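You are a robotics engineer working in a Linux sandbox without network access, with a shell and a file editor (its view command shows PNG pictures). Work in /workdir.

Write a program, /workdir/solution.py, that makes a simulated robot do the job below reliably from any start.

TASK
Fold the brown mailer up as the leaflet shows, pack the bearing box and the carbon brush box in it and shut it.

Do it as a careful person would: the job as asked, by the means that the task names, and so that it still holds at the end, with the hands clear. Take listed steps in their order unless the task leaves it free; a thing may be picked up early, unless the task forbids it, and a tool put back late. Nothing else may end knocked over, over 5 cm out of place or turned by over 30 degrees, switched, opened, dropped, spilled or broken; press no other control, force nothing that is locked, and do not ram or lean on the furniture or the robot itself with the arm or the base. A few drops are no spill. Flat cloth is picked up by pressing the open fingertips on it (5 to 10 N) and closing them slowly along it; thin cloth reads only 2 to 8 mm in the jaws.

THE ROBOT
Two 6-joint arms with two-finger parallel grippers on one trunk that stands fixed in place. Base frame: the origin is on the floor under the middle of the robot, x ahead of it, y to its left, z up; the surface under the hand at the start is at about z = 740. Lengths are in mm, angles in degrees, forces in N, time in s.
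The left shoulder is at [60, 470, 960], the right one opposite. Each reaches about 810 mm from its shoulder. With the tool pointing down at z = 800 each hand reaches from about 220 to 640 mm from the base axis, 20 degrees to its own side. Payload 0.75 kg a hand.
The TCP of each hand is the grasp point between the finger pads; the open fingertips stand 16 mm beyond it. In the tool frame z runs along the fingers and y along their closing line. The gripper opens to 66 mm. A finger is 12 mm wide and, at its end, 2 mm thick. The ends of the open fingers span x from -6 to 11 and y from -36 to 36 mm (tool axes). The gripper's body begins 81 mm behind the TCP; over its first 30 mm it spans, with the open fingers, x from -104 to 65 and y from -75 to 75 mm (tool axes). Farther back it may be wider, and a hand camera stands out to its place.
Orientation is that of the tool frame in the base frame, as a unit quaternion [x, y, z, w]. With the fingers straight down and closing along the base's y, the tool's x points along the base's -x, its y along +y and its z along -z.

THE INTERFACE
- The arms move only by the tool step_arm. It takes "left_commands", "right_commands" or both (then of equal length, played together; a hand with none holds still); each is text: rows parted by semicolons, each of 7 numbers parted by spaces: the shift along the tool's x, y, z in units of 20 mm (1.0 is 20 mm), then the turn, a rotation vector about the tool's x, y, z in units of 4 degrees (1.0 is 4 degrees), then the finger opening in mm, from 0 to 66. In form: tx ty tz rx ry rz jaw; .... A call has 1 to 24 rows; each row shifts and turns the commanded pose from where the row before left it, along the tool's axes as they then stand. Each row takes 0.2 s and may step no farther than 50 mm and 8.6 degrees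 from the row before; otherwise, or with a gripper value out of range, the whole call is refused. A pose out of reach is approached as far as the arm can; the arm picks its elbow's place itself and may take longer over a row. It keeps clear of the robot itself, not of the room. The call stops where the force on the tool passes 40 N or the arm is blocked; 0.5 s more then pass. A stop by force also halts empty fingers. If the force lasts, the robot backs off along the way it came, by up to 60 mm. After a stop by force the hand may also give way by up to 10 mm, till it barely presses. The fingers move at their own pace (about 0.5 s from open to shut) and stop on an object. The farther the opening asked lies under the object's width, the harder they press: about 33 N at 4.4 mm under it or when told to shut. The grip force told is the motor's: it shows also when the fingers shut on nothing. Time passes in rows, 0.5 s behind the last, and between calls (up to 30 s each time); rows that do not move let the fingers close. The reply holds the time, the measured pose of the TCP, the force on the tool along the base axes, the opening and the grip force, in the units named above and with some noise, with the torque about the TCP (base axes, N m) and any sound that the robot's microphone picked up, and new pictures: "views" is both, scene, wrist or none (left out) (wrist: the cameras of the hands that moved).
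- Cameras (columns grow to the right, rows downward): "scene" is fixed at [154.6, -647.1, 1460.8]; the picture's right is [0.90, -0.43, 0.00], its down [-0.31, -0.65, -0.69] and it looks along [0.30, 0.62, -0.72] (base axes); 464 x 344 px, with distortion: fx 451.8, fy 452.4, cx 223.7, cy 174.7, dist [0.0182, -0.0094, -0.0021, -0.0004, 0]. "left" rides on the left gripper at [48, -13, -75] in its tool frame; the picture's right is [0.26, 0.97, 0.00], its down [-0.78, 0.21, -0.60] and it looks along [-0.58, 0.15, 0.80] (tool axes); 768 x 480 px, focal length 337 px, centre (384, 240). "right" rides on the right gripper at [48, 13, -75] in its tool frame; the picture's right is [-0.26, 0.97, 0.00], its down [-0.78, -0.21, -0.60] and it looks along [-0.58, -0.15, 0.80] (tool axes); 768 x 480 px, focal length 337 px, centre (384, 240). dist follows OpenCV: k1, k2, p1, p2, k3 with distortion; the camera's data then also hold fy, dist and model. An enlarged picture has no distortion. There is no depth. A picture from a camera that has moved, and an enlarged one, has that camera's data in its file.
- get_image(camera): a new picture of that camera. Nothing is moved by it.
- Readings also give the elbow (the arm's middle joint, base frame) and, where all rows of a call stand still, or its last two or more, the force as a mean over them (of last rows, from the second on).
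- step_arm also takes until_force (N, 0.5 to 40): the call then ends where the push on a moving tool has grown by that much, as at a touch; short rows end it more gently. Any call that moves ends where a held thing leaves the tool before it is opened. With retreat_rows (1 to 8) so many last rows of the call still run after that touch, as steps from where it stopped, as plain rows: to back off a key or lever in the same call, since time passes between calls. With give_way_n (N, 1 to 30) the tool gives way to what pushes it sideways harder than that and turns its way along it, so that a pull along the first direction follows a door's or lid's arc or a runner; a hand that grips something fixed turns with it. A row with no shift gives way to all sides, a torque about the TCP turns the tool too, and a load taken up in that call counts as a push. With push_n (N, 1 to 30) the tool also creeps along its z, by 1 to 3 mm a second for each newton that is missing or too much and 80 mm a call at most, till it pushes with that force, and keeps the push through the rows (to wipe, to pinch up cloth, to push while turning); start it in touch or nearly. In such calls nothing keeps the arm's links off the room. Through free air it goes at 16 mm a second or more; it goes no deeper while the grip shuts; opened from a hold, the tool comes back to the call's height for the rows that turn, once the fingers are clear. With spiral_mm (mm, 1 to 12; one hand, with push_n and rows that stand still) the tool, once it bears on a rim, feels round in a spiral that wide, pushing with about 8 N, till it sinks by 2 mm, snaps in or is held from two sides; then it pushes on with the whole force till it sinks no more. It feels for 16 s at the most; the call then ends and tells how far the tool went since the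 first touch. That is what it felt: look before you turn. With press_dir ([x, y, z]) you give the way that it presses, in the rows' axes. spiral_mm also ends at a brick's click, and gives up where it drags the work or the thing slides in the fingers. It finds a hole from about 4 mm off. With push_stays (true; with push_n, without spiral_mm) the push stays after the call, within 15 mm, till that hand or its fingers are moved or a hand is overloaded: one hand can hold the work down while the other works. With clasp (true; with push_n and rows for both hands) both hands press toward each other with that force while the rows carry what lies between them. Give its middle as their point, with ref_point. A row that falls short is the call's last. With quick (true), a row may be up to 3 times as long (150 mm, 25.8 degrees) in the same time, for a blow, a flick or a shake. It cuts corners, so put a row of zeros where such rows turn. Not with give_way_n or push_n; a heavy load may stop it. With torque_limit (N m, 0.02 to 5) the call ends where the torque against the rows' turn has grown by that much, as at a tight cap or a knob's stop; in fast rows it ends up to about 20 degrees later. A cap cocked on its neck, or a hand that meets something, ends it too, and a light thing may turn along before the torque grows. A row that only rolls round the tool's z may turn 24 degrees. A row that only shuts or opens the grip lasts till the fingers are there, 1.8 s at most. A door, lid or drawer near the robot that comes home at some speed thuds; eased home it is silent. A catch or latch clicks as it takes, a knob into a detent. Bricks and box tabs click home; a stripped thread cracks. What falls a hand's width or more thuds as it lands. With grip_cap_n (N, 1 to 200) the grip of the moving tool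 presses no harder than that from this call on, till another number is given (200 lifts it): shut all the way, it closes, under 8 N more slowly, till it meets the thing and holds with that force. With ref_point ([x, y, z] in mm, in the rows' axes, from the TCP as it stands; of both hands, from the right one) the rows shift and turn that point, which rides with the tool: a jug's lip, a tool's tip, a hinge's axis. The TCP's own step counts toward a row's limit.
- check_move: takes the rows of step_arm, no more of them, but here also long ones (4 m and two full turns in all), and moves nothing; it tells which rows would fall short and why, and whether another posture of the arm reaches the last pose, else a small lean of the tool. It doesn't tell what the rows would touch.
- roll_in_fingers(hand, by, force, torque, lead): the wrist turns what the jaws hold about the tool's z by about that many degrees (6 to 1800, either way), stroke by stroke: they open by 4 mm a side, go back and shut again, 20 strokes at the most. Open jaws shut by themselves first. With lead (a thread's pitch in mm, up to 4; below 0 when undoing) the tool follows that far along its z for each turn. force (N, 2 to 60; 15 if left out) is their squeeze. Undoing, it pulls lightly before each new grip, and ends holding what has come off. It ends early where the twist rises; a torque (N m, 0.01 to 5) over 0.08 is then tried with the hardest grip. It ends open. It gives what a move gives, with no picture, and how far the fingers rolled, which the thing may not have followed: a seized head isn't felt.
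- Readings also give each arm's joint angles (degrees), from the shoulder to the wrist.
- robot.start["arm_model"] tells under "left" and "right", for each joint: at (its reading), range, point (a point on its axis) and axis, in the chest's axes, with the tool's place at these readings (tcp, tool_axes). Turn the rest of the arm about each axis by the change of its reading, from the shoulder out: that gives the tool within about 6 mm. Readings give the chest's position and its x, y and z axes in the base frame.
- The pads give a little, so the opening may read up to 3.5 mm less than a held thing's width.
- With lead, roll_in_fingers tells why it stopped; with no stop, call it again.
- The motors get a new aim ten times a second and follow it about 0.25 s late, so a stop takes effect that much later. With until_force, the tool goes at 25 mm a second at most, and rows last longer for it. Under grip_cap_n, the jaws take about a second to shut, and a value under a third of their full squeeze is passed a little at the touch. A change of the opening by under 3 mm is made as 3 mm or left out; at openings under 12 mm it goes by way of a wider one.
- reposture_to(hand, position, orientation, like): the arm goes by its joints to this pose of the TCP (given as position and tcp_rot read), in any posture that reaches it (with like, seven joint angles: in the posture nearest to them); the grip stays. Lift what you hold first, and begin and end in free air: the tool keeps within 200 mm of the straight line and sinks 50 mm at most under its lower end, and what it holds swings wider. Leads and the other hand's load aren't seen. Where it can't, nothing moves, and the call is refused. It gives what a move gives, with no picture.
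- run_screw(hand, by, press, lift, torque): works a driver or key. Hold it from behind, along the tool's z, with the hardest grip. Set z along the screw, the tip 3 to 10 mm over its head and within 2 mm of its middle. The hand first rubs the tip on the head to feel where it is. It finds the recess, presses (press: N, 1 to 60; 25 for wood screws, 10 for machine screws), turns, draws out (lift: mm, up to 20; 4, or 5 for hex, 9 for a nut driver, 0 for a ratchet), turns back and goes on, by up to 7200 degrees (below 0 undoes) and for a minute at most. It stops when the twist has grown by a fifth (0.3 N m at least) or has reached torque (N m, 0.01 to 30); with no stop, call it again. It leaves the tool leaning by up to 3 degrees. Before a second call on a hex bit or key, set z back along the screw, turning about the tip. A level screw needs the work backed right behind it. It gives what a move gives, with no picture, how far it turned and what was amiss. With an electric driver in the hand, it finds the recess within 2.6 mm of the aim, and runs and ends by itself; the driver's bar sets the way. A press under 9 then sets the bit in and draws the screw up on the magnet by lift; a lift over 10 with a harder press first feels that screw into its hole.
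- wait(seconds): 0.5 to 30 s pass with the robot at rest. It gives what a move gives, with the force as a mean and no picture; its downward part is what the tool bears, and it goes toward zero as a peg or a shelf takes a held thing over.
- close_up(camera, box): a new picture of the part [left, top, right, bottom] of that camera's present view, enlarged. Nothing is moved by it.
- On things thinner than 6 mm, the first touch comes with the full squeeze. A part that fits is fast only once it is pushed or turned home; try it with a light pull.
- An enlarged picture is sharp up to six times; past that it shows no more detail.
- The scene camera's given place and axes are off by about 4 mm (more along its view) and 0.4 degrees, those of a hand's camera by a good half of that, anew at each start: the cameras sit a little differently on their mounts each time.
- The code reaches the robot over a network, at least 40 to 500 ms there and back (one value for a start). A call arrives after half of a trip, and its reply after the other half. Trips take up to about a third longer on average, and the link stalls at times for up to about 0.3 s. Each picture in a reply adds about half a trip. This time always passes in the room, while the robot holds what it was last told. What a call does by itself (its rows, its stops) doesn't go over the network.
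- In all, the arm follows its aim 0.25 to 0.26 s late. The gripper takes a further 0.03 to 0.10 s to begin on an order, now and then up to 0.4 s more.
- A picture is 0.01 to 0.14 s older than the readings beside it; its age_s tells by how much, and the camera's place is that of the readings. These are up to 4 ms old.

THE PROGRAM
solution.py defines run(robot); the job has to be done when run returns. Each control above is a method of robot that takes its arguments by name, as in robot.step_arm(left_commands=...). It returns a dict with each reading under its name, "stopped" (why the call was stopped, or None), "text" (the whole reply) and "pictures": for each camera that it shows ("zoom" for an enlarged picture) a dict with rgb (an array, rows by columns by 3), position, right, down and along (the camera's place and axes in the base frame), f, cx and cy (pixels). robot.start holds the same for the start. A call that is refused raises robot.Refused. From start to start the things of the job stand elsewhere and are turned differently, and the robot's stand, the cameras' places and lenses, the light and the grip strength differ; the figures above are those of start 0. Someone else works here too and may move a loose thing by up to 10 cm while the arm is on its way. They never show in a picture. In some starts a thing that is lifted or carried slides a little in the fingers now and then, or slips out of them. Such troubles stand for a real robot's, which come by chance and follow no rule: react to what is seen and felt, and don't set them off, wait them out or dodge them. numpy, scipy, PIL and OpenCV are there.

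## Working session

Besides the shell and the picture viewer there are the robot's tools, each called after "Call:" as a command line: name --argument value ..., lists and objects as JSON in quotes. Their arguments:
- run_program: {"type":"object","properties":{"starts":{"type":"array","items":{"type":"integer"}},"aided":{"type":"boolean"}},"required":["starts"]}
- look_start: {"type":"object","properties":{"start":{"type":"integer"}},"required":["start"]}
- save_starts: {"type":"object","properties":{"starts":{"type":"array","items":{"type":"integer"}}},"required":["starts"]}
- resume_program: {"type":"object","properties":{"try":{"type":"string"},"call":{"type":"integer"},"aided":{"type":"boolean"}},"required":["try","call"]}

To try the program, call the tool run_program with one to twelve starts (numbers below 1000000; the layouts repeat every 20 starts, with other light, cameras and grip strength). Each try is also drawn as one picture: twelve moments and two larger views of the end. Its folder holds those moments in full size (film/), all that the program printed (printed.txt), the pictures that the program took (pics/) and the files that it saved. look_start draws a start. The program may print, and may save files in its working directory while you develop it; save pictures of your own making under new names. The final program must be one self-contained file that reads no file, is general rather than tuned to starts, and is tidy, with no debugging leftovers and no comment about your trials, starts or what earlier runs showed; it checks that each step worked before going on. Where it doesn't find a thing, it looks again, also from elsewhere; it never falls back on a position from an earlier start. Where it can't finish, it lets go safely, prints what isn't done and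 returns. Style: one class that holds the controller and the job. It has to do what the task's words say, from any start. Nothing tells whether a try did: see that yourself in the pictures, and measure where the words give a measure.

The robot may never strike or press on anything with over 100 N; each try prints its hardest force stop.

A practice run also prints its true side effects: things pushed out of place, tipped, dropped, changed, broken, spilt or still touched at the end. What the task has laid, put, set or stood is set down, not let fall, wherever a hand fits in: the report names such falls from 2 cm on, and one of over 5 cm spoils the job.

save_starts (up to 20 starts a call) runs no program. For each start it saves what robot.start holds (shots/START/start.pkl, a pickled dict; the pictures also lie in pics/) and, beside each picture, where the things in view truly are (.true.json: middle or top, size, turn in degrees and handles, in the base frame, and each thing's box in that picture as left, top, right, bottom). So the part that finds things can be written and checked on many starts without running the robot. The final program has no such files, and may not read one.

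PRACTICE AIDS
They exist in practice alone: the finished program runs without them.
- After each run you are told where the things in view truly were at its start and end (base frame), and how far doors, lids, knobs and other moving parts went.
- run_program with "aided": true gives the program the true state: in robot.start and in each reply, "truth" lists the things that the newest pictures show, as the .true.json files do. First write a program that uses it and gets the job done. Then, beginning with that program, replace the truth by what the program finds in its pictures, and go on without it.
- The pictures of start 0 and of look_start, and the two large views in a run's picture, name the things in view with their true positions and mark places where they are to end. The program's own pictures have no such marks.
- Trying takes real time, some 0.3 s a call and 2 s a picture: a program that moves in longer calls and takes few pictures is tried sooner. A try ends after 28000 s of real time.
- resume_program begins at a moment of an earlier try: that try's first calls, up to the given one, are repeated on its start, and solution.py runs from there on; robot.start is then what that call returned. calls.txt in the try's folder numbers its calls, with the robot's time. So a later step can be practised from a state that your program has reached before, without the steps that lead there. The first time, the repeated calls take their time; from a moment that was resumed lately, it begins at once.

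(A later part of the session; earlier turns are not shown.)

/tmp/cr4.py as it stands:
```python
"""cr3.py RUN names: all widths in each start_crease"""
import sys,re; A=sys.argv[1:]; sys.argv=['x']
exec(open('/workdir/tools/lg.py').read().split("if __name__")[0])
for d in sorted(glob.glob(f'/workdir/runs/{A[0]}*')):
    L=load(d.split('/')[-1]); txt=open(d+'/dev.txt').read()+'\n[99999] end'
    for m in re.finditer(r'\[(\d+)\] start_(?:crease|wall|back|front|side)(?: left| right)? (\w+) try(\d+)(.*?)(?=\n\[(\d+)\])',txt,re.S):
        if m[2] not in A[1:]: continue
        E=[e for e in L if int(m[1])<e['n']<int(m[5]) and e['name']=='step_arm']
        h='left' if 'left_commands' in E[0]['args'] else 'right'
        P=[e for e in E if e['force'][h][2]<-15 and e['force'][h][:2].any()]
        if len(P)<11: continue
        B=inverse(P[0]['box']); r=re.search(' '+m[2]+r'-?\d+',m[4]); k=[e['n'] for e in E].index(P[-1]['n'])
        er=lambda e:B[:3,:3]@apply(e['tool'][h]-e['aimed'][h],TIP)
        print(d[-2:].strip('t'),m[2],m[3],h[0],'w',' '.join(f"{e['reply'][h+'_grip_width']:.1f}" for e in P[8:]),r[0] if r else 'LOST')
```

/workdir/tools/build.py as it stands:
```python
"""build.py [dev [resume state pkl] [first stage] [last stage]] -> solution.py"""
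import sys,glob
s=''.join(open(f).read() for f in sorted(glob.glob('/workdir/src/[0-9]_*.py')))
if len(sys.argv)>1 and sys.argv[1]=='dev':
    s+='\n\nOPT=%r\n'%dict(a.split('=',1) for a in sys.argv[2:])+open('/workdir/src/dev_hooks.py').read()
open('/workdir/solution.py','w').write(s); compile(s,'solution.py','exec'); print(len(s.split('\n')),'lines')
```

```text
truly, parts that move: brown mailer left inner wall turns from 90 (shut) to 0 (open) degrees: 0 at the start, -0.1 to 51.5 on the way, 23.2 at the end; brown mailer right inner wall turns from 90 (shut) to 0 (open) degrees: 0 at the start, 0 to 48.3 on the way, 23.1 at the end; brown mailer right wall top turns from 90 (shut) to 0 (open) degrees: 0 at the start, 0 to 14.4 on the way, 0.7 at the end; brown mailer left wall top turns from 90 (shut) to 0 (open) degrees: 0 at the start, -2.5 to 14 on the way, 0.1 at the end; brown mailer right outer wall turns from 90 (shut) to 0 (open) degrees: -0 at the start, -4.4 to 3.7 on the way, -0 at the end; brown mailer left back ear turns from 90 (shut) to 0 (open) degrees: 0 at the start, -33.6 to 9.3 on the way, -15.2 at the end; brown mailer left outer wall turns from 90 (shut) to 0 (open) degrees: -0 at the start, -0.3 to 2 on the way, 0 at the end; brown mailer right back ear turns from 90 (shut) to 0 (open) degrees: 0 at the start, -33.6 to 0.2 on the way, -15.2 at the end
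Stopped, as dev stop. Not done: turning the ears in, rolling the side walls over, packing the two boxes, shutting the lid.

start 71: the program ran to its end; ended at 790 s after 465 calls; force stops 0; side effects: none; picture: runs/089_start71/film.png
truly, at the start (base frame, mm): brown mailer middle [352.0, -30.0, 741.0], turned -73.0 degrees; bearing box middle [464.0, 250.0, 749.0], turned 117.0 degrees; brown mailer inside top [355.0, -29.0, 743.0], turned -73.0 degrees; carbon brush box middle [446.0, -288.0, 748.0], turned 40.0 degrees; brown mailer left inner wall middle [297.0, 144.0, 741.0], turned to 0.0 degrees (shut 90.0, open 0.0); brown mailer right front ear middle [307.0, -164.0, 741.0], turned to -0.0 degrees (shut 90.0, open 0.0); brown mailer left wall top middle [306.0, 115.0, 741.0], turned to 0.0 degrees (shut 90.0, open 0.0); brown mailer left outer wall middle [316.0, 85.0, 741.0], turned to -0.0 degrees (shut 90.0, open 0.0); brown mailer right outer wall middle [388.0, -146.0, 741.0], turned to -0.0 degrees (shut 90.0, open 0.0); brown mailer right wall top middle [397.0, -175.0, 741.0], turned to 0.0 degrees (shut 90.0, open 0.0); brown mailer left back ear middle [396.0, 104.0, 741.0], turned to 0.0 degrees (shut 90.0, open 0.0); brown mailer right inner wall middle [406.0, -204.0, 741.0], turned to 0.0 degrees (shut 90.0, open 0.0); brown mailer front wall middle [272.0, -55.0, 741.0], turned to 0.0 degrees (shut 90.0, open 0.0); brown mailer left front ear middle [238.0, 55.0, 741.0], turned to -0.0 degrees (shut 90.0, open 0.0); brown mailer right back ear middle [465.0, -115.0, 741.0], turned to 0.0 degrees (shut 90.0, open 0.0); brown mailer left lid wing middle [481.0, 117.0, 741.0], turned to 0.0 degrees (shut 90.0,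 open 0.0)
truly, at the end (base frame, mm): brown mailer middle [395.0, -32.0, 742.0], turned -103.0 degrees; bearing box middle [464.0, 250.0, 749.0], turned 117.0 degrees; brown mailer inside top [399.0, -32.0, 743.0], turned -103.0 degrees; carbon brush box middle [356.0, -303.0, 748.0], turned 0.0 degrees; brown mailer right lid wing middle [426.0, -143.0, 853.0], turned to 9.2 degrees (shut 90.0, open 0.0); brown mailer left lid wing middle [475.0, 55.0, 853.0], turned to 0.0 degrees (shut 90.0, open 0.0); brown mailer right inner wall middle [355.0, -207.0, 753.0], turned to 23.4 degrees (shut 90.0, open 0.0); brown mailer left front ear middle [358.0, 94.0, 767.0], turned to -16.4 degrees (shut 90.0, open 0.0); brown mailer tuck flap middle [453.0, -45.0, 930.0], turned to 0.0 degrees (shut 90.0, open 0.0); brown mailer left inner wall middle [435.0, 144.0, 752.0], turned to 22.3 degrees (shut 90.0, open 0.0); brown mailer right front ear middle [307.0, -128.0, 767.0], turned to -16.4 degrees (shut 90.0, open 0.0); brown mailer right wall top middle [361.0, -180.0, 742.0], turned to 0.7 degrees (shut 90.0, open 0.0); brown mailer right back ear middle [432.0, -157.0, 767.0], turned to -16.2 degrees (shut 90.0, open 0.0); green plug middle [348.0, -468.0, 770.0], turned -90.0 degrees; brown mailer right outer wall middle [368.0, -149.0, 742.0], turned to 0.0 degrees (shut 90.0, open 0.0); black plug middle [310.0, -468.0, 770.0], turned -90.0 degrees
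truly, parts that move: brown mailer left inner wall turns from 90 (shut) to 0 (open) degrees: 0 at the start, 0 to 49.4 on the way, 22.3 at the end; brown mailer right front ear turns from 90 (shut) to 0 (open) degrees: -0 at the start, -34.3 to 1.6 on the way, -16.4 at the end; brown mailer left wall top turns from 90 (shut) to 0 (open) degrees: 0 at the start, -2.1 to 14.2 on the way, 0.8 at the end; brown mailer left outer wall turns from 90 (shut) to 0 (open) degrees: -0 at the start, -0.2 to 3.7 on the way, -0 at the end; brown mailer right outer wall turns from 90 (shut) to 0 (open) degrees: -0 at the start, -3.7 to 1.8 on the way, 0 at the end; brown mailer right wall top turns from 90 (shut) to 0 (open) degrees: 0 at the start, 0 to 14.4 on the way, 0.7 at the end; brown mailer left back ear turns from 90 (shut) to 0 (open) degrees: 0 at the start, -36.2 to 0 on the way, -16.2 at the end; brown mailer right inner wall turns from 90 (shut) to 0 (open) degrees: 0 at the start, -0.1 to 48.6 on the way, 23.4 at the end
Stopped, as dev stop. Not done: turning the ears in, rolling the side walls over, packing the two boxes, shutting the lid.

start 51: the program ran to its end; ended at 745 s after 433 calls; force stops 1, the hardest at 40 N; side effects: none; picture: runs/089_start51/film.png
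truly, at the start (base frame, mm): brown mailer middle [352.0, -30.0, 741.0], turned -73.0 degrees; bearing box middle [463.0, 250.0, 749.0], turned 117.0 degrees; brown mailer inside top [355.0, -29.0, 743.0], turned -73.0 degrees; carbon brush box middle [446.0, -287.0, 748.0], turned 40.0 degrees; brown mailer right inner wall middle [406.0, -204.0, 741.0], turned to 0.0 degrees (shut 90.0, open 0.0); brown mailer right wall top middle [397.0, -175.0, 741.0], turned to 0.0 degrees (shut 90.0, open 0.0); brown mailer right outer wall middle [388.0, -145.0, 741.0], turned to -0.0 degrees (shut 90.0, open 0.0); brown mailer right front ear middle [307.0, -164.0, 741.0], turned to -0.0 degrees (shut 90.0, open 0.0); brown mailer right back ear middle [465.0, -115.0, 741.0], turned to 0.0 degrees (shut 90.0, open 0.0); brown mailer front wall middle [272.0, -55.0, 741.0], turned to 0.0 degrees (shut 90.0, open 0.0); brown mailer back wall middle [432.0, -5.0, 741.0], turned to -0.0 degrees (shut 90.0, open 0.0); brown mailer right lid wing middle [542.0, -77.0, 741.0], turned to 0.0 degrees (shut 90.0, open 0.0); brown mailer left wall top middle [306.0, 115.0, 741.0], turned to 0.0 degrees (shut 90.0, open 0.0); brown mailer left outer wall middle [315.0, 86.0, 741.0], turned to -0.0 degrees (shut 90.0, open 0.0); green plug middle [348.0, -468.0, 770.0], turned -90.0 degrees; brown mailer left front ear middle [238.0, 55.0, 741.0], turned to -0.0 degrees (shut 90.0, open 0.0)
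truly, at the end (base frame, mm): brown mailer middle [393.0, -30.0, 742.0], turned -102.0 degrees; bearing box middle [463.0, 250.0, 749.0], turned 117.0 degrees; brown mailer inside top [397.0, -31.0, 743.0], turned -102.0 degrees; carbon brush box middle [358.0, -304.0, 748.0], turned -1.0 degrees; brown mailer right lid wing middle [423.0, -141.0, 853.0], turned to 7.8 degrees (shut 90.0, open 0.0); brown mailer left lid wing middle [467.0, 58.0, 853.0], turned to 0.1 degrees (shut 90.0, open 0.0); brown mailer right inner wall middle [357.0, -206.0, 753.0], turned to 25.3 degrees (shut 90.0, open 0.0); brown mailer tuck flap middle [445.0, -41.0, 930.0], turned to 0.0 degrees (shut 90.0, open 0.0); brown mailer left front ear middle [353.0, 94.0, 767.0], turned to -15.2 degrees (shut 90.0, open 0.0); brown mailer left inner wall middle [430.0, 146.0, 751.0], turned to 20.6 degrees (shut 90.0, open 0.0); brown mailer right front ear middle [307.0, -129.0, 767.0], turned to -15.2 degrees (shut 90.0, open 0.0); brown mailer right wall top middle [362.0, -179.0, 742.0], turned to 0.7 degrees (shut 90.0, open 0.0); brown mailer right back ear middle [435.0, -154.0, 768.0], turned to -23.5 degrees (shut 90.0, open 0.0); brown mailer right outer wall middle [369.0, -149.0, 742.0], turned to 0.0 degrees (shut 90.0, open 0.0); brown mailer left wall top middle [424.0, 118.0, 742.0], turned to 0.7 degrees (shut 90.0, open 0.0); green plug middle [348.0, -468.0, 770.0], turned -90.0 degrees
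truly, parts that move: brown mailer right inner wall turns from 90 (shut) to 0 (open) degrees: 0 at the start, -0.1 to 51.8 on the way, 25.3 at the end; brown mailer right wall top turns from 90 (shut) to 0 (open) degrees: 0 at the start, 0 to 14.4 on the way, 0.7 at the end; brown mailer right outer wall turns from 90 (shut) to 0 (open) degrees: -0 at the start, -4.1 to 2 on the way, 0 at the end; brown mailer right front ear turns from 90 (shut) to 0 (open) degrees: -0 at the start, -31.6 to 1.7 on the way, -15.2 at the end; brown mailer right back ear turns from 90 (shut) to 0 (open) degrees: 0 at the start, -50.5 to 7 on the way, -23.5 at the end; brown mailer front wall turns from 90 (shut) to 0 (open) degrees: 0 at the start, 0 to 147.7 on the way, 85.8 at the end; brown mailer back wall turns from 90 (shut) to 0 (open) degrees: -0 at the start, -0 to 154.4 on the way, 90.7 at the end; brown mailer right lid wing turns from 90 (shut) to 0 (open) degrees: 0 at the start, 0 to 15.3 on the way, 7.8 at the end
Stopped, as dev stop. Not done: turning the ears in, rolling the side walls over, packing the two boxes, shutting the lid.

start 70: the program ran to its end; ended at 737 s after 445 calls; force stops 0; side effects: none; picture: runs/089_start70/film.png
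truly, at the start (base frame, mm): brown mailer middle [342.0, -133.0, 741.0], turned -92.0 degrees; bearing box middle [445.0, 123.0, 749.0], turned -57.0 degrees; brown mailer inside top [346.0, -133.0, 743.0], turned -92.0 degrees; carbon brush box middle [337.0, -419.0, 748.0], turned -52.0 degrees; brown mailer right inner wall middle [337.0, -315.0, 741.0], turned to 0.0 degrees (shut 90.0, open 0.0); brown mailer right wall top middle [338.0, -285.0, 741.0], turned to 0.0 degrees (shut 90.0, open 0.0); brown mailer right outer wall middle [339.0, -254.0, 741.0], turned to -0.0 degrees (shut 90.0, open 0.0); brown mailer right front ear middle [256.0, -246.0, 741.0], turned to -0.0 degrees (shut 90.0, open 0.0); brown mailer right back ear middle [422.0, -250.0, 741.0], turned to 0.0 degrees (shut 90.0, open 0.0); brown mailer left front ear middle [262.0, -16.0, 741.0], turned to -0.0 degrees (shut 90.0, open 0.0); brown mailer left wall top middle [346.0, 19.0, 741.0], turned to 0.0 degrees (shut 90.0, open 0.0); black plug middle [310.0, -568.0, 770.0], turned -90.0 degrees; brown mailer left outer wall middle [345.0, -12.0, 741.0], turned to -0.0 degrees (shut 90.0, open 0.0); green plug middle [348.0, -568.0, 770.0], turned -90.0 degrees; brown mailer left inner wall middle [347.0, 49.0, 741.0], turned to 0.0 degrees (shut 90.0, open 0.0); brown plug middle [386.0, -568.0, 770.0], turned -90.0 degrees
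truly, at the end (base frame, mm): brown mailer middle [389.0, -30.0, 742.0], turned -102.0 degrees; bearing box middle [540.0, 188.0, 749.0], turned -1.0 degrees; brown mailer inside top [393.0, -31.0, 743.0], turned -102.0 degrees; carbon brush box middle [337.0, -419.0, 748.0], turned -52.0 degrees; brown mailer right lid wing middle [425.0, -141.0, 853.0], turned to 2.6 degrees (shut 90.0, open 0.0); brown mailer left lid wing middle [467.0, 58.0, 853.0], turned to 0.0 degrees (shut 90.0, open 0.0); brown mailer right inner wall middle [353.0, -206.0, 753.0], turned to 24.8 degrees (shut 90.0, open 0.0); brown mailer left front ear middle [347.0, 94.0, 768.0], turned to -22.5 degrees (shut 90.0, open 0.0); brown mailer tuck flap middle [448.0, -42.0, 930.0], turned to -0.0 degrees (shut 90.0, open 0.0); brown mailer left inner wall middle [426.0, 147.0, 752.0], turned to 21.8 degrees (shut 90.0, open 0.0); brown mailer right front ear middle [302.0, -127.0, 768.0], turned to -22.5 degrees (shut 90.0, open 0.0); brown mailer right wall top middle [359.0, -179.0, 742.0], turned to 0.6 degrees (shut 90.0, open 0.0); brown mailer right back ear middle [429.0, -154.0, 767.0], turned to -16.6 degrees (shut 90.0, open 0.0); brown mailer right outer wall middle [365.0, -148.0, 742.0], turned to 0.0 degrees (shut 90.0, open 0.0); brown mailer left wall top middle [420.0, 119.0, 742.0], turned to 0.9 degrees (shut 90.0, open 0.0); brown mailer lid middle [447.0, -42.0, 851.0], turned to 0.8 degrees (shut 90.0, open 0.0)
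truly, parts that move: brown mailer right inner wall turns from 90 (shut) to 0 (open) degrees: 0 at the start, 0 to 50.4 on the way, 24.8 at the end; brown mailer right wall top turns from 90 (shut) to 0 (open) degrees: 0 at the start, 0 to 13.8 on the way, 0.6 at the end; brown mailer right outer wall turns from 90 (shut) to 0 (open) degrees: -0 at the start, -3.9 to 1.8 on the way, 0 at the end; brown mailer right front ear turns from 90 (shut) to 0 (open) degrees: -0 at the start, -46.3 to 1.6 on the way, -22.5 at the end; brown mailer right back ear turns from 90 (shut) to 0 (open) degrees: 0 at the start, -37 to 9.4 on the way, -16.6 at the end; brown mailer left front ear turns from 90 (shut) to 0 (open) degrees: -0 at the start, -46.3 to -0 on the way, -22.5 at the end; brown mailer left wall top turns from 90 (shut) to 0 (open) degrees: 0 at the start, 0 to 14 on the way, 0.9 at the end; brown mailer left outer wall turns from 90 (shut) to 0 (open) degrees: -0 at the start, -0.2 to 3.7 on the way, -0 at the end
Stopped, as dev stop. Not done: turning the ears in, rolling the side walls over, packing the two boxes, shutting the lid.

start 72: the program ran to its end; ended at 873 s after 515 calls; force stops 0; side effects: none; picture: runs/089_start72/film.png
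truly, at the start (base frame, mm): brown mailer middle [344.0, 71.0, 741.0], turned -79.0 degrees; bearing box middle [450.0, 339.0, 749.0], turned -111.0 degrees; brown mailer inside top [348.0, 72.0, 743.0], turned -79.0 degrees; carbon brush box middle [397.0, -240.0, 748.0], turned -171.0 degrees; brown mailer right front ear middle [284.0, -57.0, 741.0], turned to -0.0 degrees (shut 90.0, open 0.0); brown mailer right outer wall middle [367.0, -48.0, 741.0], turned to -0.0 degrees (shut 90.0, open 0.0); brown mailer right wall top middle [372.0, -78.0, 741.0], turned to 0.0 degrees (shut 90.0, open 0.0); brown mailer left back ear middle [404.0, 199.0, 741.0], turned to 0.0 degrees (shut 90.0, open 0.0); brown mailer right inner wall middle [378.0, -108.0, 741.0], turned to 0.0 degrees (shut 90.0, open 0.0); brown mailer left inner wall middle [310.0, 250.0, 741.0], turned to 0.0 degrees (shut 90.0, open 0.0); brown mailer left wall top middle [316.0, 220.0, 741.0], turned to 0.0 degrees (shut 90.0, open 0.0); brown mailer left outer wall middle [322.0, 190.0, 741.0], turned to -0.0 degrees (shut 90.0, open 0.0); brown mailer front wall middle [262.0, 56.0, 741.0], turned to 0.0 degrees (shut 90.0, open 0.0); brown mailer left lid wing middle [490.0, 203.0, 741.0], turned to 0.0 degrees (shut 90.0, open 0.0); brown mailer right back ear middle [447.0, -26.0, 741.0], turned to 0.0 degrees (shut 90.0, open 0.0); brown mailer left front ear middle [242.0, 168.0, 741.0], turned to -0.0 degrees (shut 90.0, open 0.0)
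truly, at the end (base frame, mm): brown mailer middle [388.0, 31.0, 742.0], turned -78.0 degrees; bearing box middle [457.0, 399.0, 749.0], turned 179.0 degrees; brown mailer inside top [391.0, 32.0, 743.0], turned -78.0 degrees; carbon brush box middle [507.0, -259.0, 748.0], turned 0.0 degrees; brown mailer left lid wing middle [417.0, 141.0, 853.0], turned to 5.0 degrees (shut 90.0, open 0.0); brown mailer right lid wing middle [462.0, -58.0, 853.0], turned to 0.1 degrees (shut 90.0, open 0.0); brown mailer left inner wall middle [350.0, 206.0, 753.0], turned to 25.4 degrees (shut 90.0, open 0.0); brown mailer tuck flap middle [438.0, 42.0, 930.0], turned to 0.0 degrees (shut 90.0, open 0.0); brown mailer right front ear middle [346.0, -93.0, 768.0], turned to -23.6 degrees (shut 90.0, open 0.0); green plug middle [348.0, -368.0, 770.0], turned -90.0 degrees; black plug middle [310.0, -368.0, 770.0], turned -90.0 degrees; brown mailer right inner wall middle [425.0, -144.0, 754.0], turned to 26.5 degrees (shut 90.0, open 0.0); brown plug middle [386.0, -368.0, 770.0], turned -90.0 degrees; brown mailer left wall top middle [356.0, 179.0, 742.0], turned to 0.3 degrees (shut 90.0, open 0.0); brown mailer left front ear middle [299.0, 127.0, 768.0], turned to -23.6 degrees (shut 90.0, open 0.0); brown mailer left back ear middle [429.0, 155.0, 768.0], turned to -24.5 degrees (shut 90.0, open 0.0)
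truly, parts that move: brown mailer right front ear turns from 90 (shut) to 0 (open) degrees: -0 at the start, -47.7 to 0.2 on the way, -23.6 at the end; brown mailer right outer wall turns from 90 (shut) to 0 (open) degrees: -0 at the start, -4.6 to 3.7 on the way, -0 at the end; brown mailer right wall top turns from 90 (shut) to 0 (open) degrees: 0 at the start, 0 to 14.1 on the way, 0.7 at the end; brown mailer left back ear turns from 90 (shut) to 0 (open) degrees: 0 at the start, -52.1 to 8.1 on the way, -24.5 at the end; brown mailer right inner wall turns from 90 (shut) to 0 (open) degrees: 0 at the start, 0 to 54.2 on the way, 26.5 at the end; brown mailer left inner wall turns from 90 (shut) to 0 (open) degrees: 0 at the start, -0.1 to 52.5 on the way, 25.4 at the end; brown mailer left wall top turns from 90 (shut) to 0 (open) degrees: 0 at the start, 0 to 14.1 on the way, 0.3 at the end; brown mailer left outer wall turns from 90 (shut) to 0 (open) degrees: -0 at the start, -6.3 to 2.1 on the way, 0 at the end
Stopped, as dev stop. Not done: turning the ears in, rolling the side walls over, packing the two boxes, shutting the lid.

start 73: the program ran to its end; ended at 750 s after 499 calls; force stops 0; side effects: none; picture: runs/089_start73/film.png
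truly, at the start (base frame, mm): brown mailer middle [361.0, -115.0, 741.0], turned -3.0 degrees; bearing box middle [454.0, 205.0, 749.0], turned 38.0 degrees; brown mailer inside top [362.0, -111.0, 743.0], turned -3.0 degrees; carbon brush box middle [432.0, -329.0, 748.0], turned -31.0 degrees; brown mailer right front ear middle [472.0, -203.0, 741.0], turned to -0.0 degrees (shut 90.0, open 0.0); brown mailer front wall middle [357.0, -198.0, 741.0], turned to 0.0 degrees (shut 90.0, open 0.0); brown mailer lid middle [370.0, 52.0, 741.0], turned to -0.0 degrees (shut 90.0, open 0.0); brown mailer right outer wall middle [482.0, -121.0, 741.0], turned to -0.0 degrees (shut 90.0, open 0.0); brown mailer tuck flap middle [374.0, 130.0, 741.0], turned to -0.0 degrees (shut 90.0, open 0.0); brown mailer right wall top middle [513.0, -123.0, 741.0], turned to 0.0 degrees (shut 90.0, open 0.0); brown mailer left lid wing middle [268.0, 58.0, 741.0], turned to 0.0 degrees (shut 90.0, open 0.0); brown mailer right inner wall middle [543.0, -124.0, 741.0], turned to 0.0 degrees (shut 90.0, open 0.0); blue plug middle [424.0, -518.0, 770.0], turned -90.0 degrees; brown mailer back wall middle [366.0, -31.0, 741.0], turned to -0.0 degrees (shut 90.0, open 0.0); brown plug middle [386.0, -518.0, 770.0], turned -90.0 degrees; mailer leaflet middle [726.0, -210.0, 873.0], turned -91.0 degrees
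truly, at the end (base frame, mm): brown mailer middle [395.0, -29.0, 742.0], turned -100.0 degrees; bearing box middle [543.0, 234.0, 749.0], turned 91.0 degrees; brown mailer inside top [399.0, -30.0, 743.0], turned -100.0 degrees; carbon brush box middle [422.0, -389.0, 748.0], turned 180.0 degrees; brown mailer right lid wing middle [431.0, -139.0, 853.0], turned to 0.4 degrees (shut 90.0, open 0.0); brown mailer left lid wing middle [467.0, 62.0, 853.0], turned to 0.0 degrees (shut 90.0, open 0.0); brown mailer right inner wall middle [363.0, -206.0, 753.0], turned to 23.4 degrees (shut 90.0, open 0.0); brown mailer tuck flap middle [447.0, -39.0, 930.0], turned to -0.0 degrees (shut 90.0, open 0.0); brown mailer left front ear middle [348.0, 93.0, 768.0], turned to -25.9 degrees (shut 90.0, open 0.0); brown mailer left inner wall middle [426.0, 147.0, 753.0], turned to 25.0 degrees (shut 90.0, open 0.0); brown mailer right front ear middle [309.0, -128.0, 768.0], turned to -25.9 degrees (shut 90.0, open 0.0); brown mailer right wall top middle [368.0, -179.0, 742.0], turned to 0.6 degrees (shut 90.0, open 0.0); brown mailer right back ear middle [440.0, -152.0, 768.0], turned to -23.8 degrees (shut 90.0, open 0.0); brown mailer right outer wall middle [373.0, -148.0, 742.0], turned to 0.0 degrees (shut 90.0, open 0.0); brown mailer left wall top middle [421.0, 120.0, 742.0], turned to 0.7 degrees (shut 90.0, open 0.0); brown mailer lid middle [449.0, -39.0, 851.0], turned to 0.8 degrees (shut 90.0, open 0.0)
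truly, parts that move: brown mailer right front ear turns from 90 (shut) to 0 (open) degrees: -0 at the start, -53.9 to 1.5 on the way, -25.9 at the end; brown mailer front wall turns from 90 (shut) to 0 (open) degrees: 0 at the start, 0 to 153.5 on the way, 89.9 at the end; brown mailer lid turns from 90 (shut) to 0 (open) degrees: -0 at the start, -3.3 to 8 on the way, 0.8 at the end; brown mailer right outer wall turns from 90 (shut) to 0 (open) degrees: -0 at the start, -4.5 to 1.7 on the way, 0 at the end; brown mailer tuck flap turns from 90 (shut) to 0 (open) degrees: -0 at the start, -0 to -0 on the way, -0 at the end; brown mailer right wall top turns from 90 (shut) to 0 (open) degrees: 0 at the start, 0 to 14.4 on the way, 0.6 at the end; brown mailer left lid wing turns from 90 (shut) to 0 (open) degrees: 0 at the start, 0 to 0 on the way, 0 at the end; brown mailer right inner wall turns from 90 (shut) to 0 (open) degrees: 0 at the start, 0 to 49.3 on the way, 23.4 at the end
Stopped, as dev stop. Not done: turning the ears in, rolling the side walls over, packing the two boxes, shutting the lid.

start 74: the program ran to its end; ended at 922 s after 526 calls; force stops 0; side effects: none; picture: runs/089_start74/film.png
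truly, at the start (base frame, mm): brown mailer middle [346.0, -102.0, 741.0], turned -85.0 degrees; bearing box middle [364.0, 146.0, 749.0], turned -176.0 degrees; brown mailer inside top [350.0, -102.0, 743.0], turned -85.0 degrees; carbon brush box middle [430.0, -388.0, 748.0], turned -22.0 degrees; brown mailer right inner wall middle [363.0, -284.0, 741.0], turned to 0.0 degrees (shut 90.0, open 0.0); brown mailer right wall top middle [360.0, -254.0, 741.0], turned to 0.0 degrees (shut 90.0, open 0.0); brown mailer right back ear middle [439.0, -209.0, 741.0], turned to 0.0 degrees (shut 90.0, open 0.0); brown mailer right outer wall middle [357.0, -223.0, 741.0], turned to -0.0 degrees (shut 90.0, open 0.0); brown mailer right lid wing middle [522.0, -189.0, 741.0], turned to 0.0 degrees (shut 90.0, open 0.0); blue plug middle [424.0, -568.0, 770.0], turned -90.0 degrees; brown mailer right front ear middle [274.0, -224.0, 741.0], turned to -0.0 degrees (shut 90.0, open 0.0); brown plug middle [386.0, -568.0, 770.0], turned -90.0 degrees; brown mailer left wall top middle [332.0, 49.0, 741.0], turned to 0.0 degrees (shut 90.0, open 0.0); brown mailer left inner wall middle [329.0, 79.0, 741.0], turned to 0.0 degrees (shut 90.0, open 0.0); brown mailer left front ear middle [253.0, 4.0, 741.0], turned to -0.0 degrees (shut 90.0, open 0.0); brown mailer left outer wall middle [335.0, 18.0, 741.0], turned to -0.0 degrees (shut 90.0, open 0.0)
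truly, at the end (base frame, mm): brown mailer middle [399.0, -28.0, 742.0], turned -99.0 degrees; bearing box middle [527.0, 235.0, 749.0], turned -90.0 degrees; brown mailer inside top [403.0, -28.0, 743.0], turned -99.0 degrees; carbon brush box middle [430.0, -388.0, 748.0], turned -22.0 degrees; brown mailer right lid wing middle [439.0, -138.0, 853.0], turned to 1.3 degrees (shut 90.0, open 0.0); brown mailer left lid wing middle [473.0, 63.0, 853.0], turned to 0.0 degrees (shut 90.0, open 0.0); brown mailer right inner wall middle [369.0, -206.0, 751.0], turned to 19.1 degrees (shut 90.0, open 0.0); brown mailer tuck flap middle [457.0, -37.0, 930.0], turned to 0.0 degrees (shut 90.0, open 0.0); brown mailer left front ear middle [348.0, 92.0, 768.0], turned to -35.6 degrees (shut 90.0, open 0.0); brown mailer right front ear middle [312.0, -125.0, 768.0], turned to -35.6 degrees (shut 90.0, open 0.0); brown mailer left inner wall middle [429.0, 151.0, 750.0], turned to 17.0 degrees (shut 90.0, open 0.0); brown mailer right wall top middle [374.0, -177.0, 742.0], turned to 0.6 degrees (shut 90.0, open 0.0); brown mailer right back ear middle [444.0, -150.0, 768.0], turned to -16.7 degrees (shut 90.0, open 0.0); brown mailer right outer wall middle [379.0, -147.0, 742.0], turned to 0.0 degrees (shut 90.0, open 0.0); brown mailer left wall top middle [424.0, 122.0, 742.0], turned to 0.7 degrees (shut 90.0, open 0.0); brown mailer lid middle [457.0, -37.0, 851.0], turned to 0.9 degrees (shut 90.0, open 0.0)
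truly, parts that move: brown mailer right inner wall turns from 90 (shut) to 0 (open) degrees: 0 at the start, -0.2 to 41.9 on the way, 19.1 at the end; brown mailer right wall top turns from 90 (shut) to 0 (open) degrees: 0 at the start, -1.3 to 13.5 on the way, 0.6 at the end; brown mailer right back ear turns from 90 (shut) to 0 (open) degrees: 0 at the start, -37.2 to 7.3 on the way, -16.7 at the end; brown mailer right outer wall turns from 90 (shut) to 0 (open) degrees: -0 at the start, -0.2 to 2.4 on the way, 0 at the end; brown mailer right lid wing turns from 90 (shut) to 0 (open) degrees: 0 at the start, 0 to 12.6 on the way, 1.3 at the end; brown mailer right front ear turns from 90 (shut) to 0 (open) degrees: -0 at the start, -67 to 2.2 on the way, -35.6 at the end; brown mailer left wall top turns from 90 (shut) to 0 (open) degrees: 0 at the start, -0.1 to 14.2 on the way, 0.7 at the end; brown mailer left inner wall turns from 90 (shut) to 0 (open) degrees: 0 at the start, -0.1 to 39.2 on the way, 17 at the end
Stopped, as dev stop. Not done: turning the ears in, rolling the side walls over, packing the two boxes, shutting the lid.

start 75: the program ran to its end; ended at 635 s after 440 calls; force stops 0; side effects: none; picture: runs/089_start75/film.png
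truly, at the start (base frame, mm): brown mailer middle [341.0, -11.0, 741.0], turned -90.0 degrees; bearing box middle [386.0, 259.0, 749.0], turned -69.0 degrees; brown mailer inside top [345.0, -11.0, 743.0], turned -90.0 degrees; carbon brush box middle [439.0, -284.0, 748.0], turned 115.0 degrees; brown mailer left inner wall middle [341.0, 171.0, 741.0], turned to 0.0 degrees (shut 90.0, open 0.0); brown mailer left wall top middle [341.0, 141.0, 741.0], turned to 0.0 degrees (shut 90.0, open 0.0); brown mailer left outer wall middle [341.0, 110.0, 741.0], turned to -0.0 degrees (shut 90.0, open 0.0); brown mailer left back ear middle [424.0, 104.0, 741.0], turned to 0.0 degrees (shut 90.0, open 0.0); brown mailer right outer wall middle [341.0, -132.0, 741.0], turned to -0.0 degrees (shut 90.0, open 0.0); brown mailer right wall top middle [341.0, -163.0, 741.0], turned to 0.0 degrees (shut 90.0, open 0.0); brown mailer right inner wall middle [341.0, -193.0, 741.0], turned to 0.0 degrees (shut 90.0, open 0.0); brown mailer left front ear middle [258.0, 104.0, 741.0], turned to -0.0 degrees (shut 90.0, open 0.0); brown mailer right front ear middle [258.0, -126.0, 741.0], turned to -0.0 degrees (shut 90.0, open 0.0); brown mailer left lid wing middle [508.0, 91.0, 741.0], turned to 0.0 degrees (shut 90.0, open 0.0); brown mailer right back ear middle [424.0, -126.0, 741.0], turned to 0.0 degrees (shut 90.0, open 0.0); brown mailer back wall middle [425.0, -11.0, 741.0], turned to -0.0 degrees (shut 90.0, open 0.0)
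truly, at the end (base frame, mm): brown mailer middle [390.0, -28.0, 742.0], turned -102.0 degrees; bearing box middle [386.0, 259.0, 749.0], turned -69.0 degrees; brown mailer inside top [394.0, -29.0, 743.0], turned -102.0 degrees; carbon brush box middle [355.0, -299.0, 748.0], turned 0.0 degrees; brown mailer right lid wing middle [425.0, -140.0, 853.0], turned to 5.5 degrees (shut 90.0, open 0.0); brown mailer right inner wall middle [352.0, -203.0, 754.0], turned to 27.4 degrees (shut 90.0, open 0.0); brown mailer left lid wing middle [470.0, 59.0, 853.0], turned to -0.0 degrees (shut 90.0, open 0.0); brown mailer tuck flap middle [450.0, -41.0, 930.0], turned to 0.0 degrees (shut 90.0, open 0.0); brown mailer left front ear middle [351.0, 97.0, 767.0], turned to -14.8 degrees (shut 90.0, open 0.0); brown mailer right front ear middle [303.0, -126.0, 767.0], turned to -14.8 degrees (shut 90.0, open 0.0); brown mailer right wall top middle [358.0, -177.0, 742.0], turned to 0.7 degrees (shut 90.0, open 0.0); brown mailer left inner wall middle [428.0, 148.0, 751.0], turned to 20.2 degrees (shut 90.0, open 0.0); brown mailer right back ear middle [428.0, -153.0, 767.0], turned to -15.6 degrees (shut 90.0, open 0.0); brown mailer right outer wall middle [364.0, -146.0, 742.0], turned to 0.0 degrees (shut 90.0, open 0.0); green plug middle [348.0, -468.0, 770.0], turned -90.0 degrees; black plug middle [310.0, -468.0, 770.0], turned -90.0 degrees
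truly, parts that move: brown mailer left inner wall turns from 90 (shut) to 0 (open) degrees: 0 at the start, 0 to 47.4 on the way, 20.2 at the end; brown mailer left wall top turns from 90 (shut) to 0 (open) degrees: 0 at the start, 0 to 13.5 on the way, 0.9 at the end; brown mailer left outer wall turns from 90 (shut) to 0 (open) degrees: -0 at the start, -0.2 to 3.7 on the way, -0 at the end; brown mailer left back ear turns from 90 (shut) to 0 (open) degrees: 0 at the start, -36 to 0 on the way, -15.6 at the end; brown mailer right outer wall turns from 90 (shut) to 0 (open) degrees: -0 at the start, -3.3 to 1.6 on the way, 0 at the end; brown mailer right wall top turns from 90 (shut) to 0 (open) degrees: 0 at the start, 0 to 13.1 on the way, 0.7 at the end; brown mailer right inner wall turns from 90 (shut) to 0 (open) degrees: 0 at the start, 0 to 55.1 on the way, 27.4 at the end; brown mailer left front ear turns from 90 (shut) to 0 (open) degrees: -0 at the start, -31.6 to 0.2 on the way, -14.8 at the end
Stopped, as dev stop. Not done: turning the ears in, rolling the side walls over, packing the two boxes, shutting the lid.

start 76: the program ran to its end; ended at 677 s after 451 calls; force stops 0; side effects: none; picture: runs/089_start76/film.png
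truly, at the start (base frame, mm): brown mailer middle [341.0, -44.0, 741.0], turned -72.0 degrees; bearing box middle [415.0, 191.0, 749.0], turned -134.0 degrees; brown mailer inside top [345.0, -42.0, 743.0], turned -72.0 degrees; carbon brush box middle [347.0, -306.0, 748.0], turned -176.0 degrees; brown mailer left back ear middle [383.0, 91.0, 741.0], turned to 0.0 degrees (shut 90.0, open 0.0); brown mailer left outer wall middle [303.0, 71.0, 741.0], turned to -0.0 degrees (shut 90.0, open 0.0); brown mailer left wall top middle [293.0, 101.0, 741.0], turned to 0.0 degrees (shut 90.0, open 0.0); brown mailer left inner wall middle [284.0, 129.0, 741.0], turned to 0.0 degrees (shut 90.0, open 0.0); brown mailer right wall top middle [389.0, -188.0, 741.0], turned to 0.0 degrees (shut 90.0, open 0.0); brown mailer right inner wall middle [398.0, -216.0, 741.0], turned to 0.0 degrees (shut 90.0, open 0.0); brown mailer right outer wall middle [379.0, -158.0, 741.0], turned to -0.0 degrees (shut 90.0, open 0.0); brown mailer right front ear middle [299.0, -178.0, 741.0], turned to -0.0 degrees (shut 90.0, open 0.0); brown mailer left lid wing middle [468.0, 106.0, 741.0], turned to 0.0 degrees (shut 90.0, open 0.0); brown mailer left front ear middle [226.0, 39.0, 741.0], turned to -0.0 degrees (shut 90.0, open 0.0); brown mailer back wall middle [421.0, -17.0, 741.0], turned to -0.0 degrees (shut 90.0, open 0.0); brown mailer right back ear middle [456.0, -126.0, 741.0], turned to 0.0 degrees (shut 90.0, open 0.0)
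truly, at the end (base frame, mm): brown mailer middle [393.0, -32.0, 742.0], turned -103.0 degrees; bearing box middle [349.0, 255.0, 749.0], turned 179.0 degrees; brown mailer inside top [397.0, -33.0, 743.0], turned -103.0 degrees; carbon brush box middle [347.0, -306.0, 748.0], turned -176.0 degrees; brown mailer right lid wing middle [424.0, -144.0, 853.0], turned to 0.2 degrees (shut 90.0, open 0.0); brown mailer left lid wing middle [469.0, 55.0, 853.0], turned to -0.0 degrees (shut 90.0, open 0.0); brown mailer right inner wall middle [353.0, -208.0, 753.0], turned to 23.4 degrees (shut 90.0, open 0.0); brown mailer left front ear middle [354.0, 93.0, 767.0], turned to -18.9 degrees (shut 90.0, open 0.0); brown mailer tuck flap middle [445.0, -44.0, 930.0], turned to 0.0 degrees (shut 90.0, open 0.0); brown mailer left inner wall middle [433.0, 143.0, 752.0], turned to 21.8 degrees (shut 90.0, open 0.0); brown mailer right front ear middle [304.0, -128.0, 767.0], turned to -18.9 degrees (shut 90.0, open 0.0); brown mailer right wall top middle [359.0, -180.0, 742.0], turned to 0.6 degrees (shut 90.0, open 0.0); brown mailer right back ear middle [432.0, -157.0, 768.0], turned to -23.6 degrees (shut 90.0, open 0.0); brown mailer left wall top middle [426.0, 116.0, 742.0], turned to 0.8 degrees (shut 90.0, open 0.0); brown mailer right outer wall middle [366.0, -150.0, 742.0], turned to 0.0 degrees (shut 90.0, open 0.0); brown mailer lid middle [447.0, -45.0, 851.0], turned to 0.8 degrees (shut 90.0, open 0.0)
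truly, parts that move: brown mailer left back ear turns from 90 (shut) to 0 (open) degrees: 0 at the start, -51.3 to 0 on the way, -23.6 at the end; brown mailer left outer wall turns from 90 (shut) to 0 (open) degrees: -0 at the start, -6.2 to 3.7 on the way, -0 at the end; brown mailer left wall top turns from 90 (shut) to 0 (open) degrees: 0 at the start, 0 to 14.4 on the way, 0.8 at the end; brown mailer left inner wall turns from 90 (shut) to 0 (open) degrees: 0 at the start, 0 to 47.1 on the way, 21.8 at the end; brown mailer right wall top turns from 90 (shut) to 0 (open) degrees: 0 at the start, 0 to 14.1 on the way, 0.6 at the end; brown mailer right inner wall turns from 90 (shut) to 0 (open) degrees: 0 at the start, 0 to 49.2 on the way, 23.4 at the end; brown mailer right outer wall turns from 90 (shut) to 0 (open) degrees: -0 at the start, -4.1 to 1.9 on the way, 0 at the end; brown mailer right front ear turns from 90 (shut) to 0 (open) degrees: -0 at the start, -39.1 to 1.7 on the way, -18.9 at the end
Stopped, as dev stop. Not done: turning the ears in, rolling the side walls over, packing the two boxes, shutting the lid.

start 77: the program ran to its end; ended at 867 s after 482 calls; force stops 0; side effects: none; picture: runs/089_start77/film.png
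truly, at the start (base frame, mm): brown mailer middle [345.0, 23.0, 741.0], turned -87.0 degrees; bearing box middle [443.0, 352.0, 749.0], turned 171.0 degrees; brown mailer inside top [349.0, 24.0, 743.0], turned -87.0 degrees; carbon brush box middle [431.0, -275.0, 748.0], turned 22.0 degrees; brown mailer left outer wall middle [338.0, 144.0, 741.0], turned to -0.0 degrees (shut 90.0, open 0.0); brown mailer left wall top middle [337.0, 175.0, 741.0], turned to 0.0 degrees (shut 90.0, open 0.0); brown mailer left inner wall middle [335.0, 205.0, 741.0], turned to 0.0 degrees (shut 90.0, open 0.0); brown mailer left front ear middle [256.0, 133.0, 741.0], turned to -0.0 degrees (shut 90.0, open 0.0); brown mailer left back ear middle [421.0, 143.0, 741.0], turned to 0.0 degrees (shut 90.0, open 0.0); brown mailer right front ear middle [269.0, -96.0, 741.0], turned to -0.0 degrees (shut 90.0, open 0.0); brown mailer front wall middle [262.0, 19.0, 741.0], turned to 0.0 degrees (shut 90.0, open 0.0); brown mailer right outer wall middle [352.0, -97.0, 741.0], turned to -0.0 degrees (shut 90.0, open 0.0); brown mailer right wall top middle [354.0, -128.0, 741.0], turned to 0.0 degrees (shut 90.0, open 0.0); brown mailer back wall middle [429.0, 28.0, 741.0], turned to -0.0 degrees (shut 90.0, open 0.0); brown mailer right inner wall middle [356.0, -159.0, 741.0], turned to 0.0 degrees (shut 90.0, open 0.0); brown mailer left lid wing middle [507.0, 135.0, 741.0], turned to 0.0 degrees (shut 90.0, open 0.0)
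truly, at the end (base frame, mm): brown mailer middle [390.0, 25.0, 742.0], turned -79.0 degrees; bearing box middle [421.0, 393.0, 749.0], turned -90.0 degrees; brown mailer inside top [394.0, 26.0, 743.0], turned -79.0 degrees; carbon brush box middle [431.0, -275.0, 748.0], turned 22.0 degrees; brown mailer left lid wing middle [426.0, 136.0, 853.0], turned to 1.3 degrees (shut 90.0, open 0.0); brown mailer right lid wing middle [465.0, -64.0, 853.0], turned to -0.0 degrees (shut 90.0, open 0.0); brown mailer left inner wall middle [356.0, 202.0, 752.0], turned to 22.3 degrees (shut 90.0, open 0.0); brown mailer right front ear middle [348.0, -99.0, 767.0], turned to -14.6 degrees (shut 90.0, open 0.0); green plug middle [348.0, -368.0, 770.0], turned -90.0 degrees; brown mailer tuck flap middle [446.0, 36.0, 930.0], turned to -0.0 degrees (shut 90.0, open 0.0); black plug middle [310.0, -368.0, 770.0], turned -90.0 degrees; brown plug middle [386.0, -368.0, 770.0], turned -90.0 degrees; brown mailer right inner wall middle [423.0, -152.0, 752.0], turned to 22.6 degrees (shut 90.0, open 0.0); blue plug middle [424.0, -368.0, 770.0], turned -90.0 degrees; brown mailer left front ear middle [305.0, 125.0, 767.0], turned to -14.6 degrees (shut 90.0, open 0.0); brown mailer left wall top middle [361.0, 174.0, 742.0], turned to 0.6 degrees (shut 90.0, open 0.0)
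truly, parts that move: brown mailer left outer wall turns from 90 (shut) to 0 (open) degrees: -0 at the start, -6.2 to 2.3 on the way, 0 at the end; brown mailer left wall top turns from 90 (shut) to 0 (open) degrees: 0 at the start, 0 to 14.2 on the way, 0.6 at the end; brown mailer left inner wall turns from 90 (shut) to 0 (open) degrees: 0 at the start, -0.1 to 47.2 on the way, 22.3 at the end; brown mailer left front ear turns from 90 (shut) to 0 (open) degrees: -0 at the start, -30.6 to 2 on the way, -14.6 at the end; brown mailer left back ear turns from 90 (shut) to 0 (open) degrees: 0 at the start, -41.4 to 8.5 on the way, -18.9 at the end; brown mailer right front ear turns from 90 (shut) to 0 (open) degrees: -0 at the start, -30.6 to 0.2 on the way, -14.6 at the end; brown mailer front wall turns from 90 (shut) to 0 (open) degrees: 0 at the start, 0 to 147.5 on the way, 87.1 at the end; brown mailer right outer wall turns from 90 (shut) to 0 (open) degrees: -0 at the start, -4.6 to 3.7 on the way, -0 at the end
Stopped, as dev stop. Not done: turning the ears in, rolling the side walls over, packing the two boxes, shutting the lid.
```

```bash
cd /workdir; python3 /tmp/cr4.py 089 B F | head -70; for d in runs/089_*; do echo "$d: $(grep -c '^\[' $d/dev.txt) ops; $(grep -o 'start_[a-z]*\|lift_lid\|back_wall\|front_wall\|drag' $d/dev.txt | sort | uniq -c | tr '\n' ' ' | tr -s ' ')"; grep -h "Trouble\|stopped\|FAILED" $d/dev.txt | cut -c1-170; done
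```

```text
51 B 0 r w 61.9 61.3 60.5 59.9  B15
51 F 0 r w 62.2 61.0 60.5 59.1  F20
64 B 0 l w 61.2 60.8 60.1 59.7  B14
64 F 0 l w 62.8 61.6 60.8 59.7  F20
67 B 1 l w 58.3 57.8 57.5 57.0  B15
67 F 1 l w 56.2 55.9 55.4 52.9  F27
68 B 0 l w 62.2 61.5 60.9 60.1  B15
68 F 2 l w 58.4 56.7 56.1 52.9  F27
70 B 0 r w 62.2 61.6 60.8 60.2  B15
70 F 1 r w 58.5 58.0 57.7 56.8  F28
71 B 0 r w 62.1 61.3 60.5 59.9  B15
71 F 0 r w 62.6 61.0 59.4 57.8  F21
72 B 0 l w 62.2 61.5 60.8 60.1  B16
72 F 2 l w 61.2 60.1 58.9 57.3  F29
73 B 0 r w 62.4 61.8 61.2 60.4  B15
73 F 1 r w 58.4 58.0 57.6 56.8  F28
74 B 1 r w 59.4 58.8 58.2 57.7  B15
74 F 1 r w 58.2 58.0 57.4 56.3  F23
75 B 0 r w 62.0 61.2 60.8 60.1  B15
75 F 0 r w 60.8 60.5 59.7 59.3  F22
76 B 0 r w 62.5 61.8 61.0 60.3  B15
76 F 1 r w 58.5 58.1 57.7 56.6  F21
77 B 1 l w 57.7 57.0 56.7 56.0  B18
77 F 0 l w 59.8 59.5 58.8 53.2  F18
runs/089_start51: 15 ops;  1 back_wall 3 drag 1 front_wall 1 lift_lid 1 start_back 1 start_front 2 start_side 
   228  stopped in row 3 (left hand): the held thing left the tool; the commanded pose is now the measured one
   345  stopped in row 4 (right hand): the force on the tool passed its limit at 40 N (the readings are from after the stop); the commanded pose is now the measured one
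runs/089_start64: 17 ops;  1 back_wall 3 drag 1 front_wall 1 lift_lid 1 start_back 1 start_front 3 start_side 
   239  stopped in row 3 (left hand): the held thing left the tool; the commanded pose is now the measured one
   320  stopped in row 3 (right hand): the held thing left the tool; the commanded pose is now the measured one
runs/089_start67: 17 ops;  1 back_wall 3 drag 1 front_wall 1 lift_lid 2 start_back 2 start_front 3 start_side 
runs/089_start68: 20 ops;  1 back_wall 4 drag 1 front_wall 1 lift_lid 1 start_back 3 start_front 3 start_side 
   244  stopped in row 3 (left hand): the held thing left the tool; the commanded pose is now the measured one
runs/089_start70: 15 ops;  1 back_wall 2 drag 1 front_wall 1 lift_lid 1 start_back 2 start_front 2 start_side 
runs/089_start71: 16 ops;  1 back_wall 3 drag 1 front_wall 1 lift_lid 1 start_back 1 start_front 3 start_side 
   208  stopped in row 3 (left hand): the held thing left the tool; the commanded pose is now the measured one
runs/089_start72: 18 ops;  1 back_wall 3 drag 1 front_wall 1 lift_lid 1 start_back 3 start_front 2 start_side 
runs/089_start73: 17 ops;  1 back_wall 3 drag 1 front_wall 1 lift_lid 1 start_back 2 start_front 2 start_side 
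runs/089_start74: 18 ops;  1 back_wall 3 drag 1 front_wall 1 lift_lid 2 start_back 2 start_front 3 start_side 
   261  stopped in row 3 (left hand): the held thing left the tool; the commanded pose is now the measured one
   297  stopped in row 3 (right hand): the held thing left the tool; the commanded pose is now the measured one
runs/089_start75: 15 ops;  1 back_wall 3 drag 1 front_wall 1 lift_lid 1 start_back 1 start_front 2 start_side 
runs/089_start76: 15 ops;  1 back_wall 2 drag 1 front_wall 1 lift_lid 1 start_back 2 start_front 2 start_side 
runs/089_start77: 17 ops;  1 back_wall 4 drag 1 front_wall 1 lift_lid 2 start_back 1 start_front 2 start_side 
```

```bash
cd /workdir; cp -r src /tmp/src089; python3 tools/build.py; python3 -m pyflakes solution.py 2>&1 | head; grep -c "" solution.py; grep -n "truth\|open(\|pickle" solution.py
```

```text
1444 lines
python3.13: No module named pyflakes
1443
```

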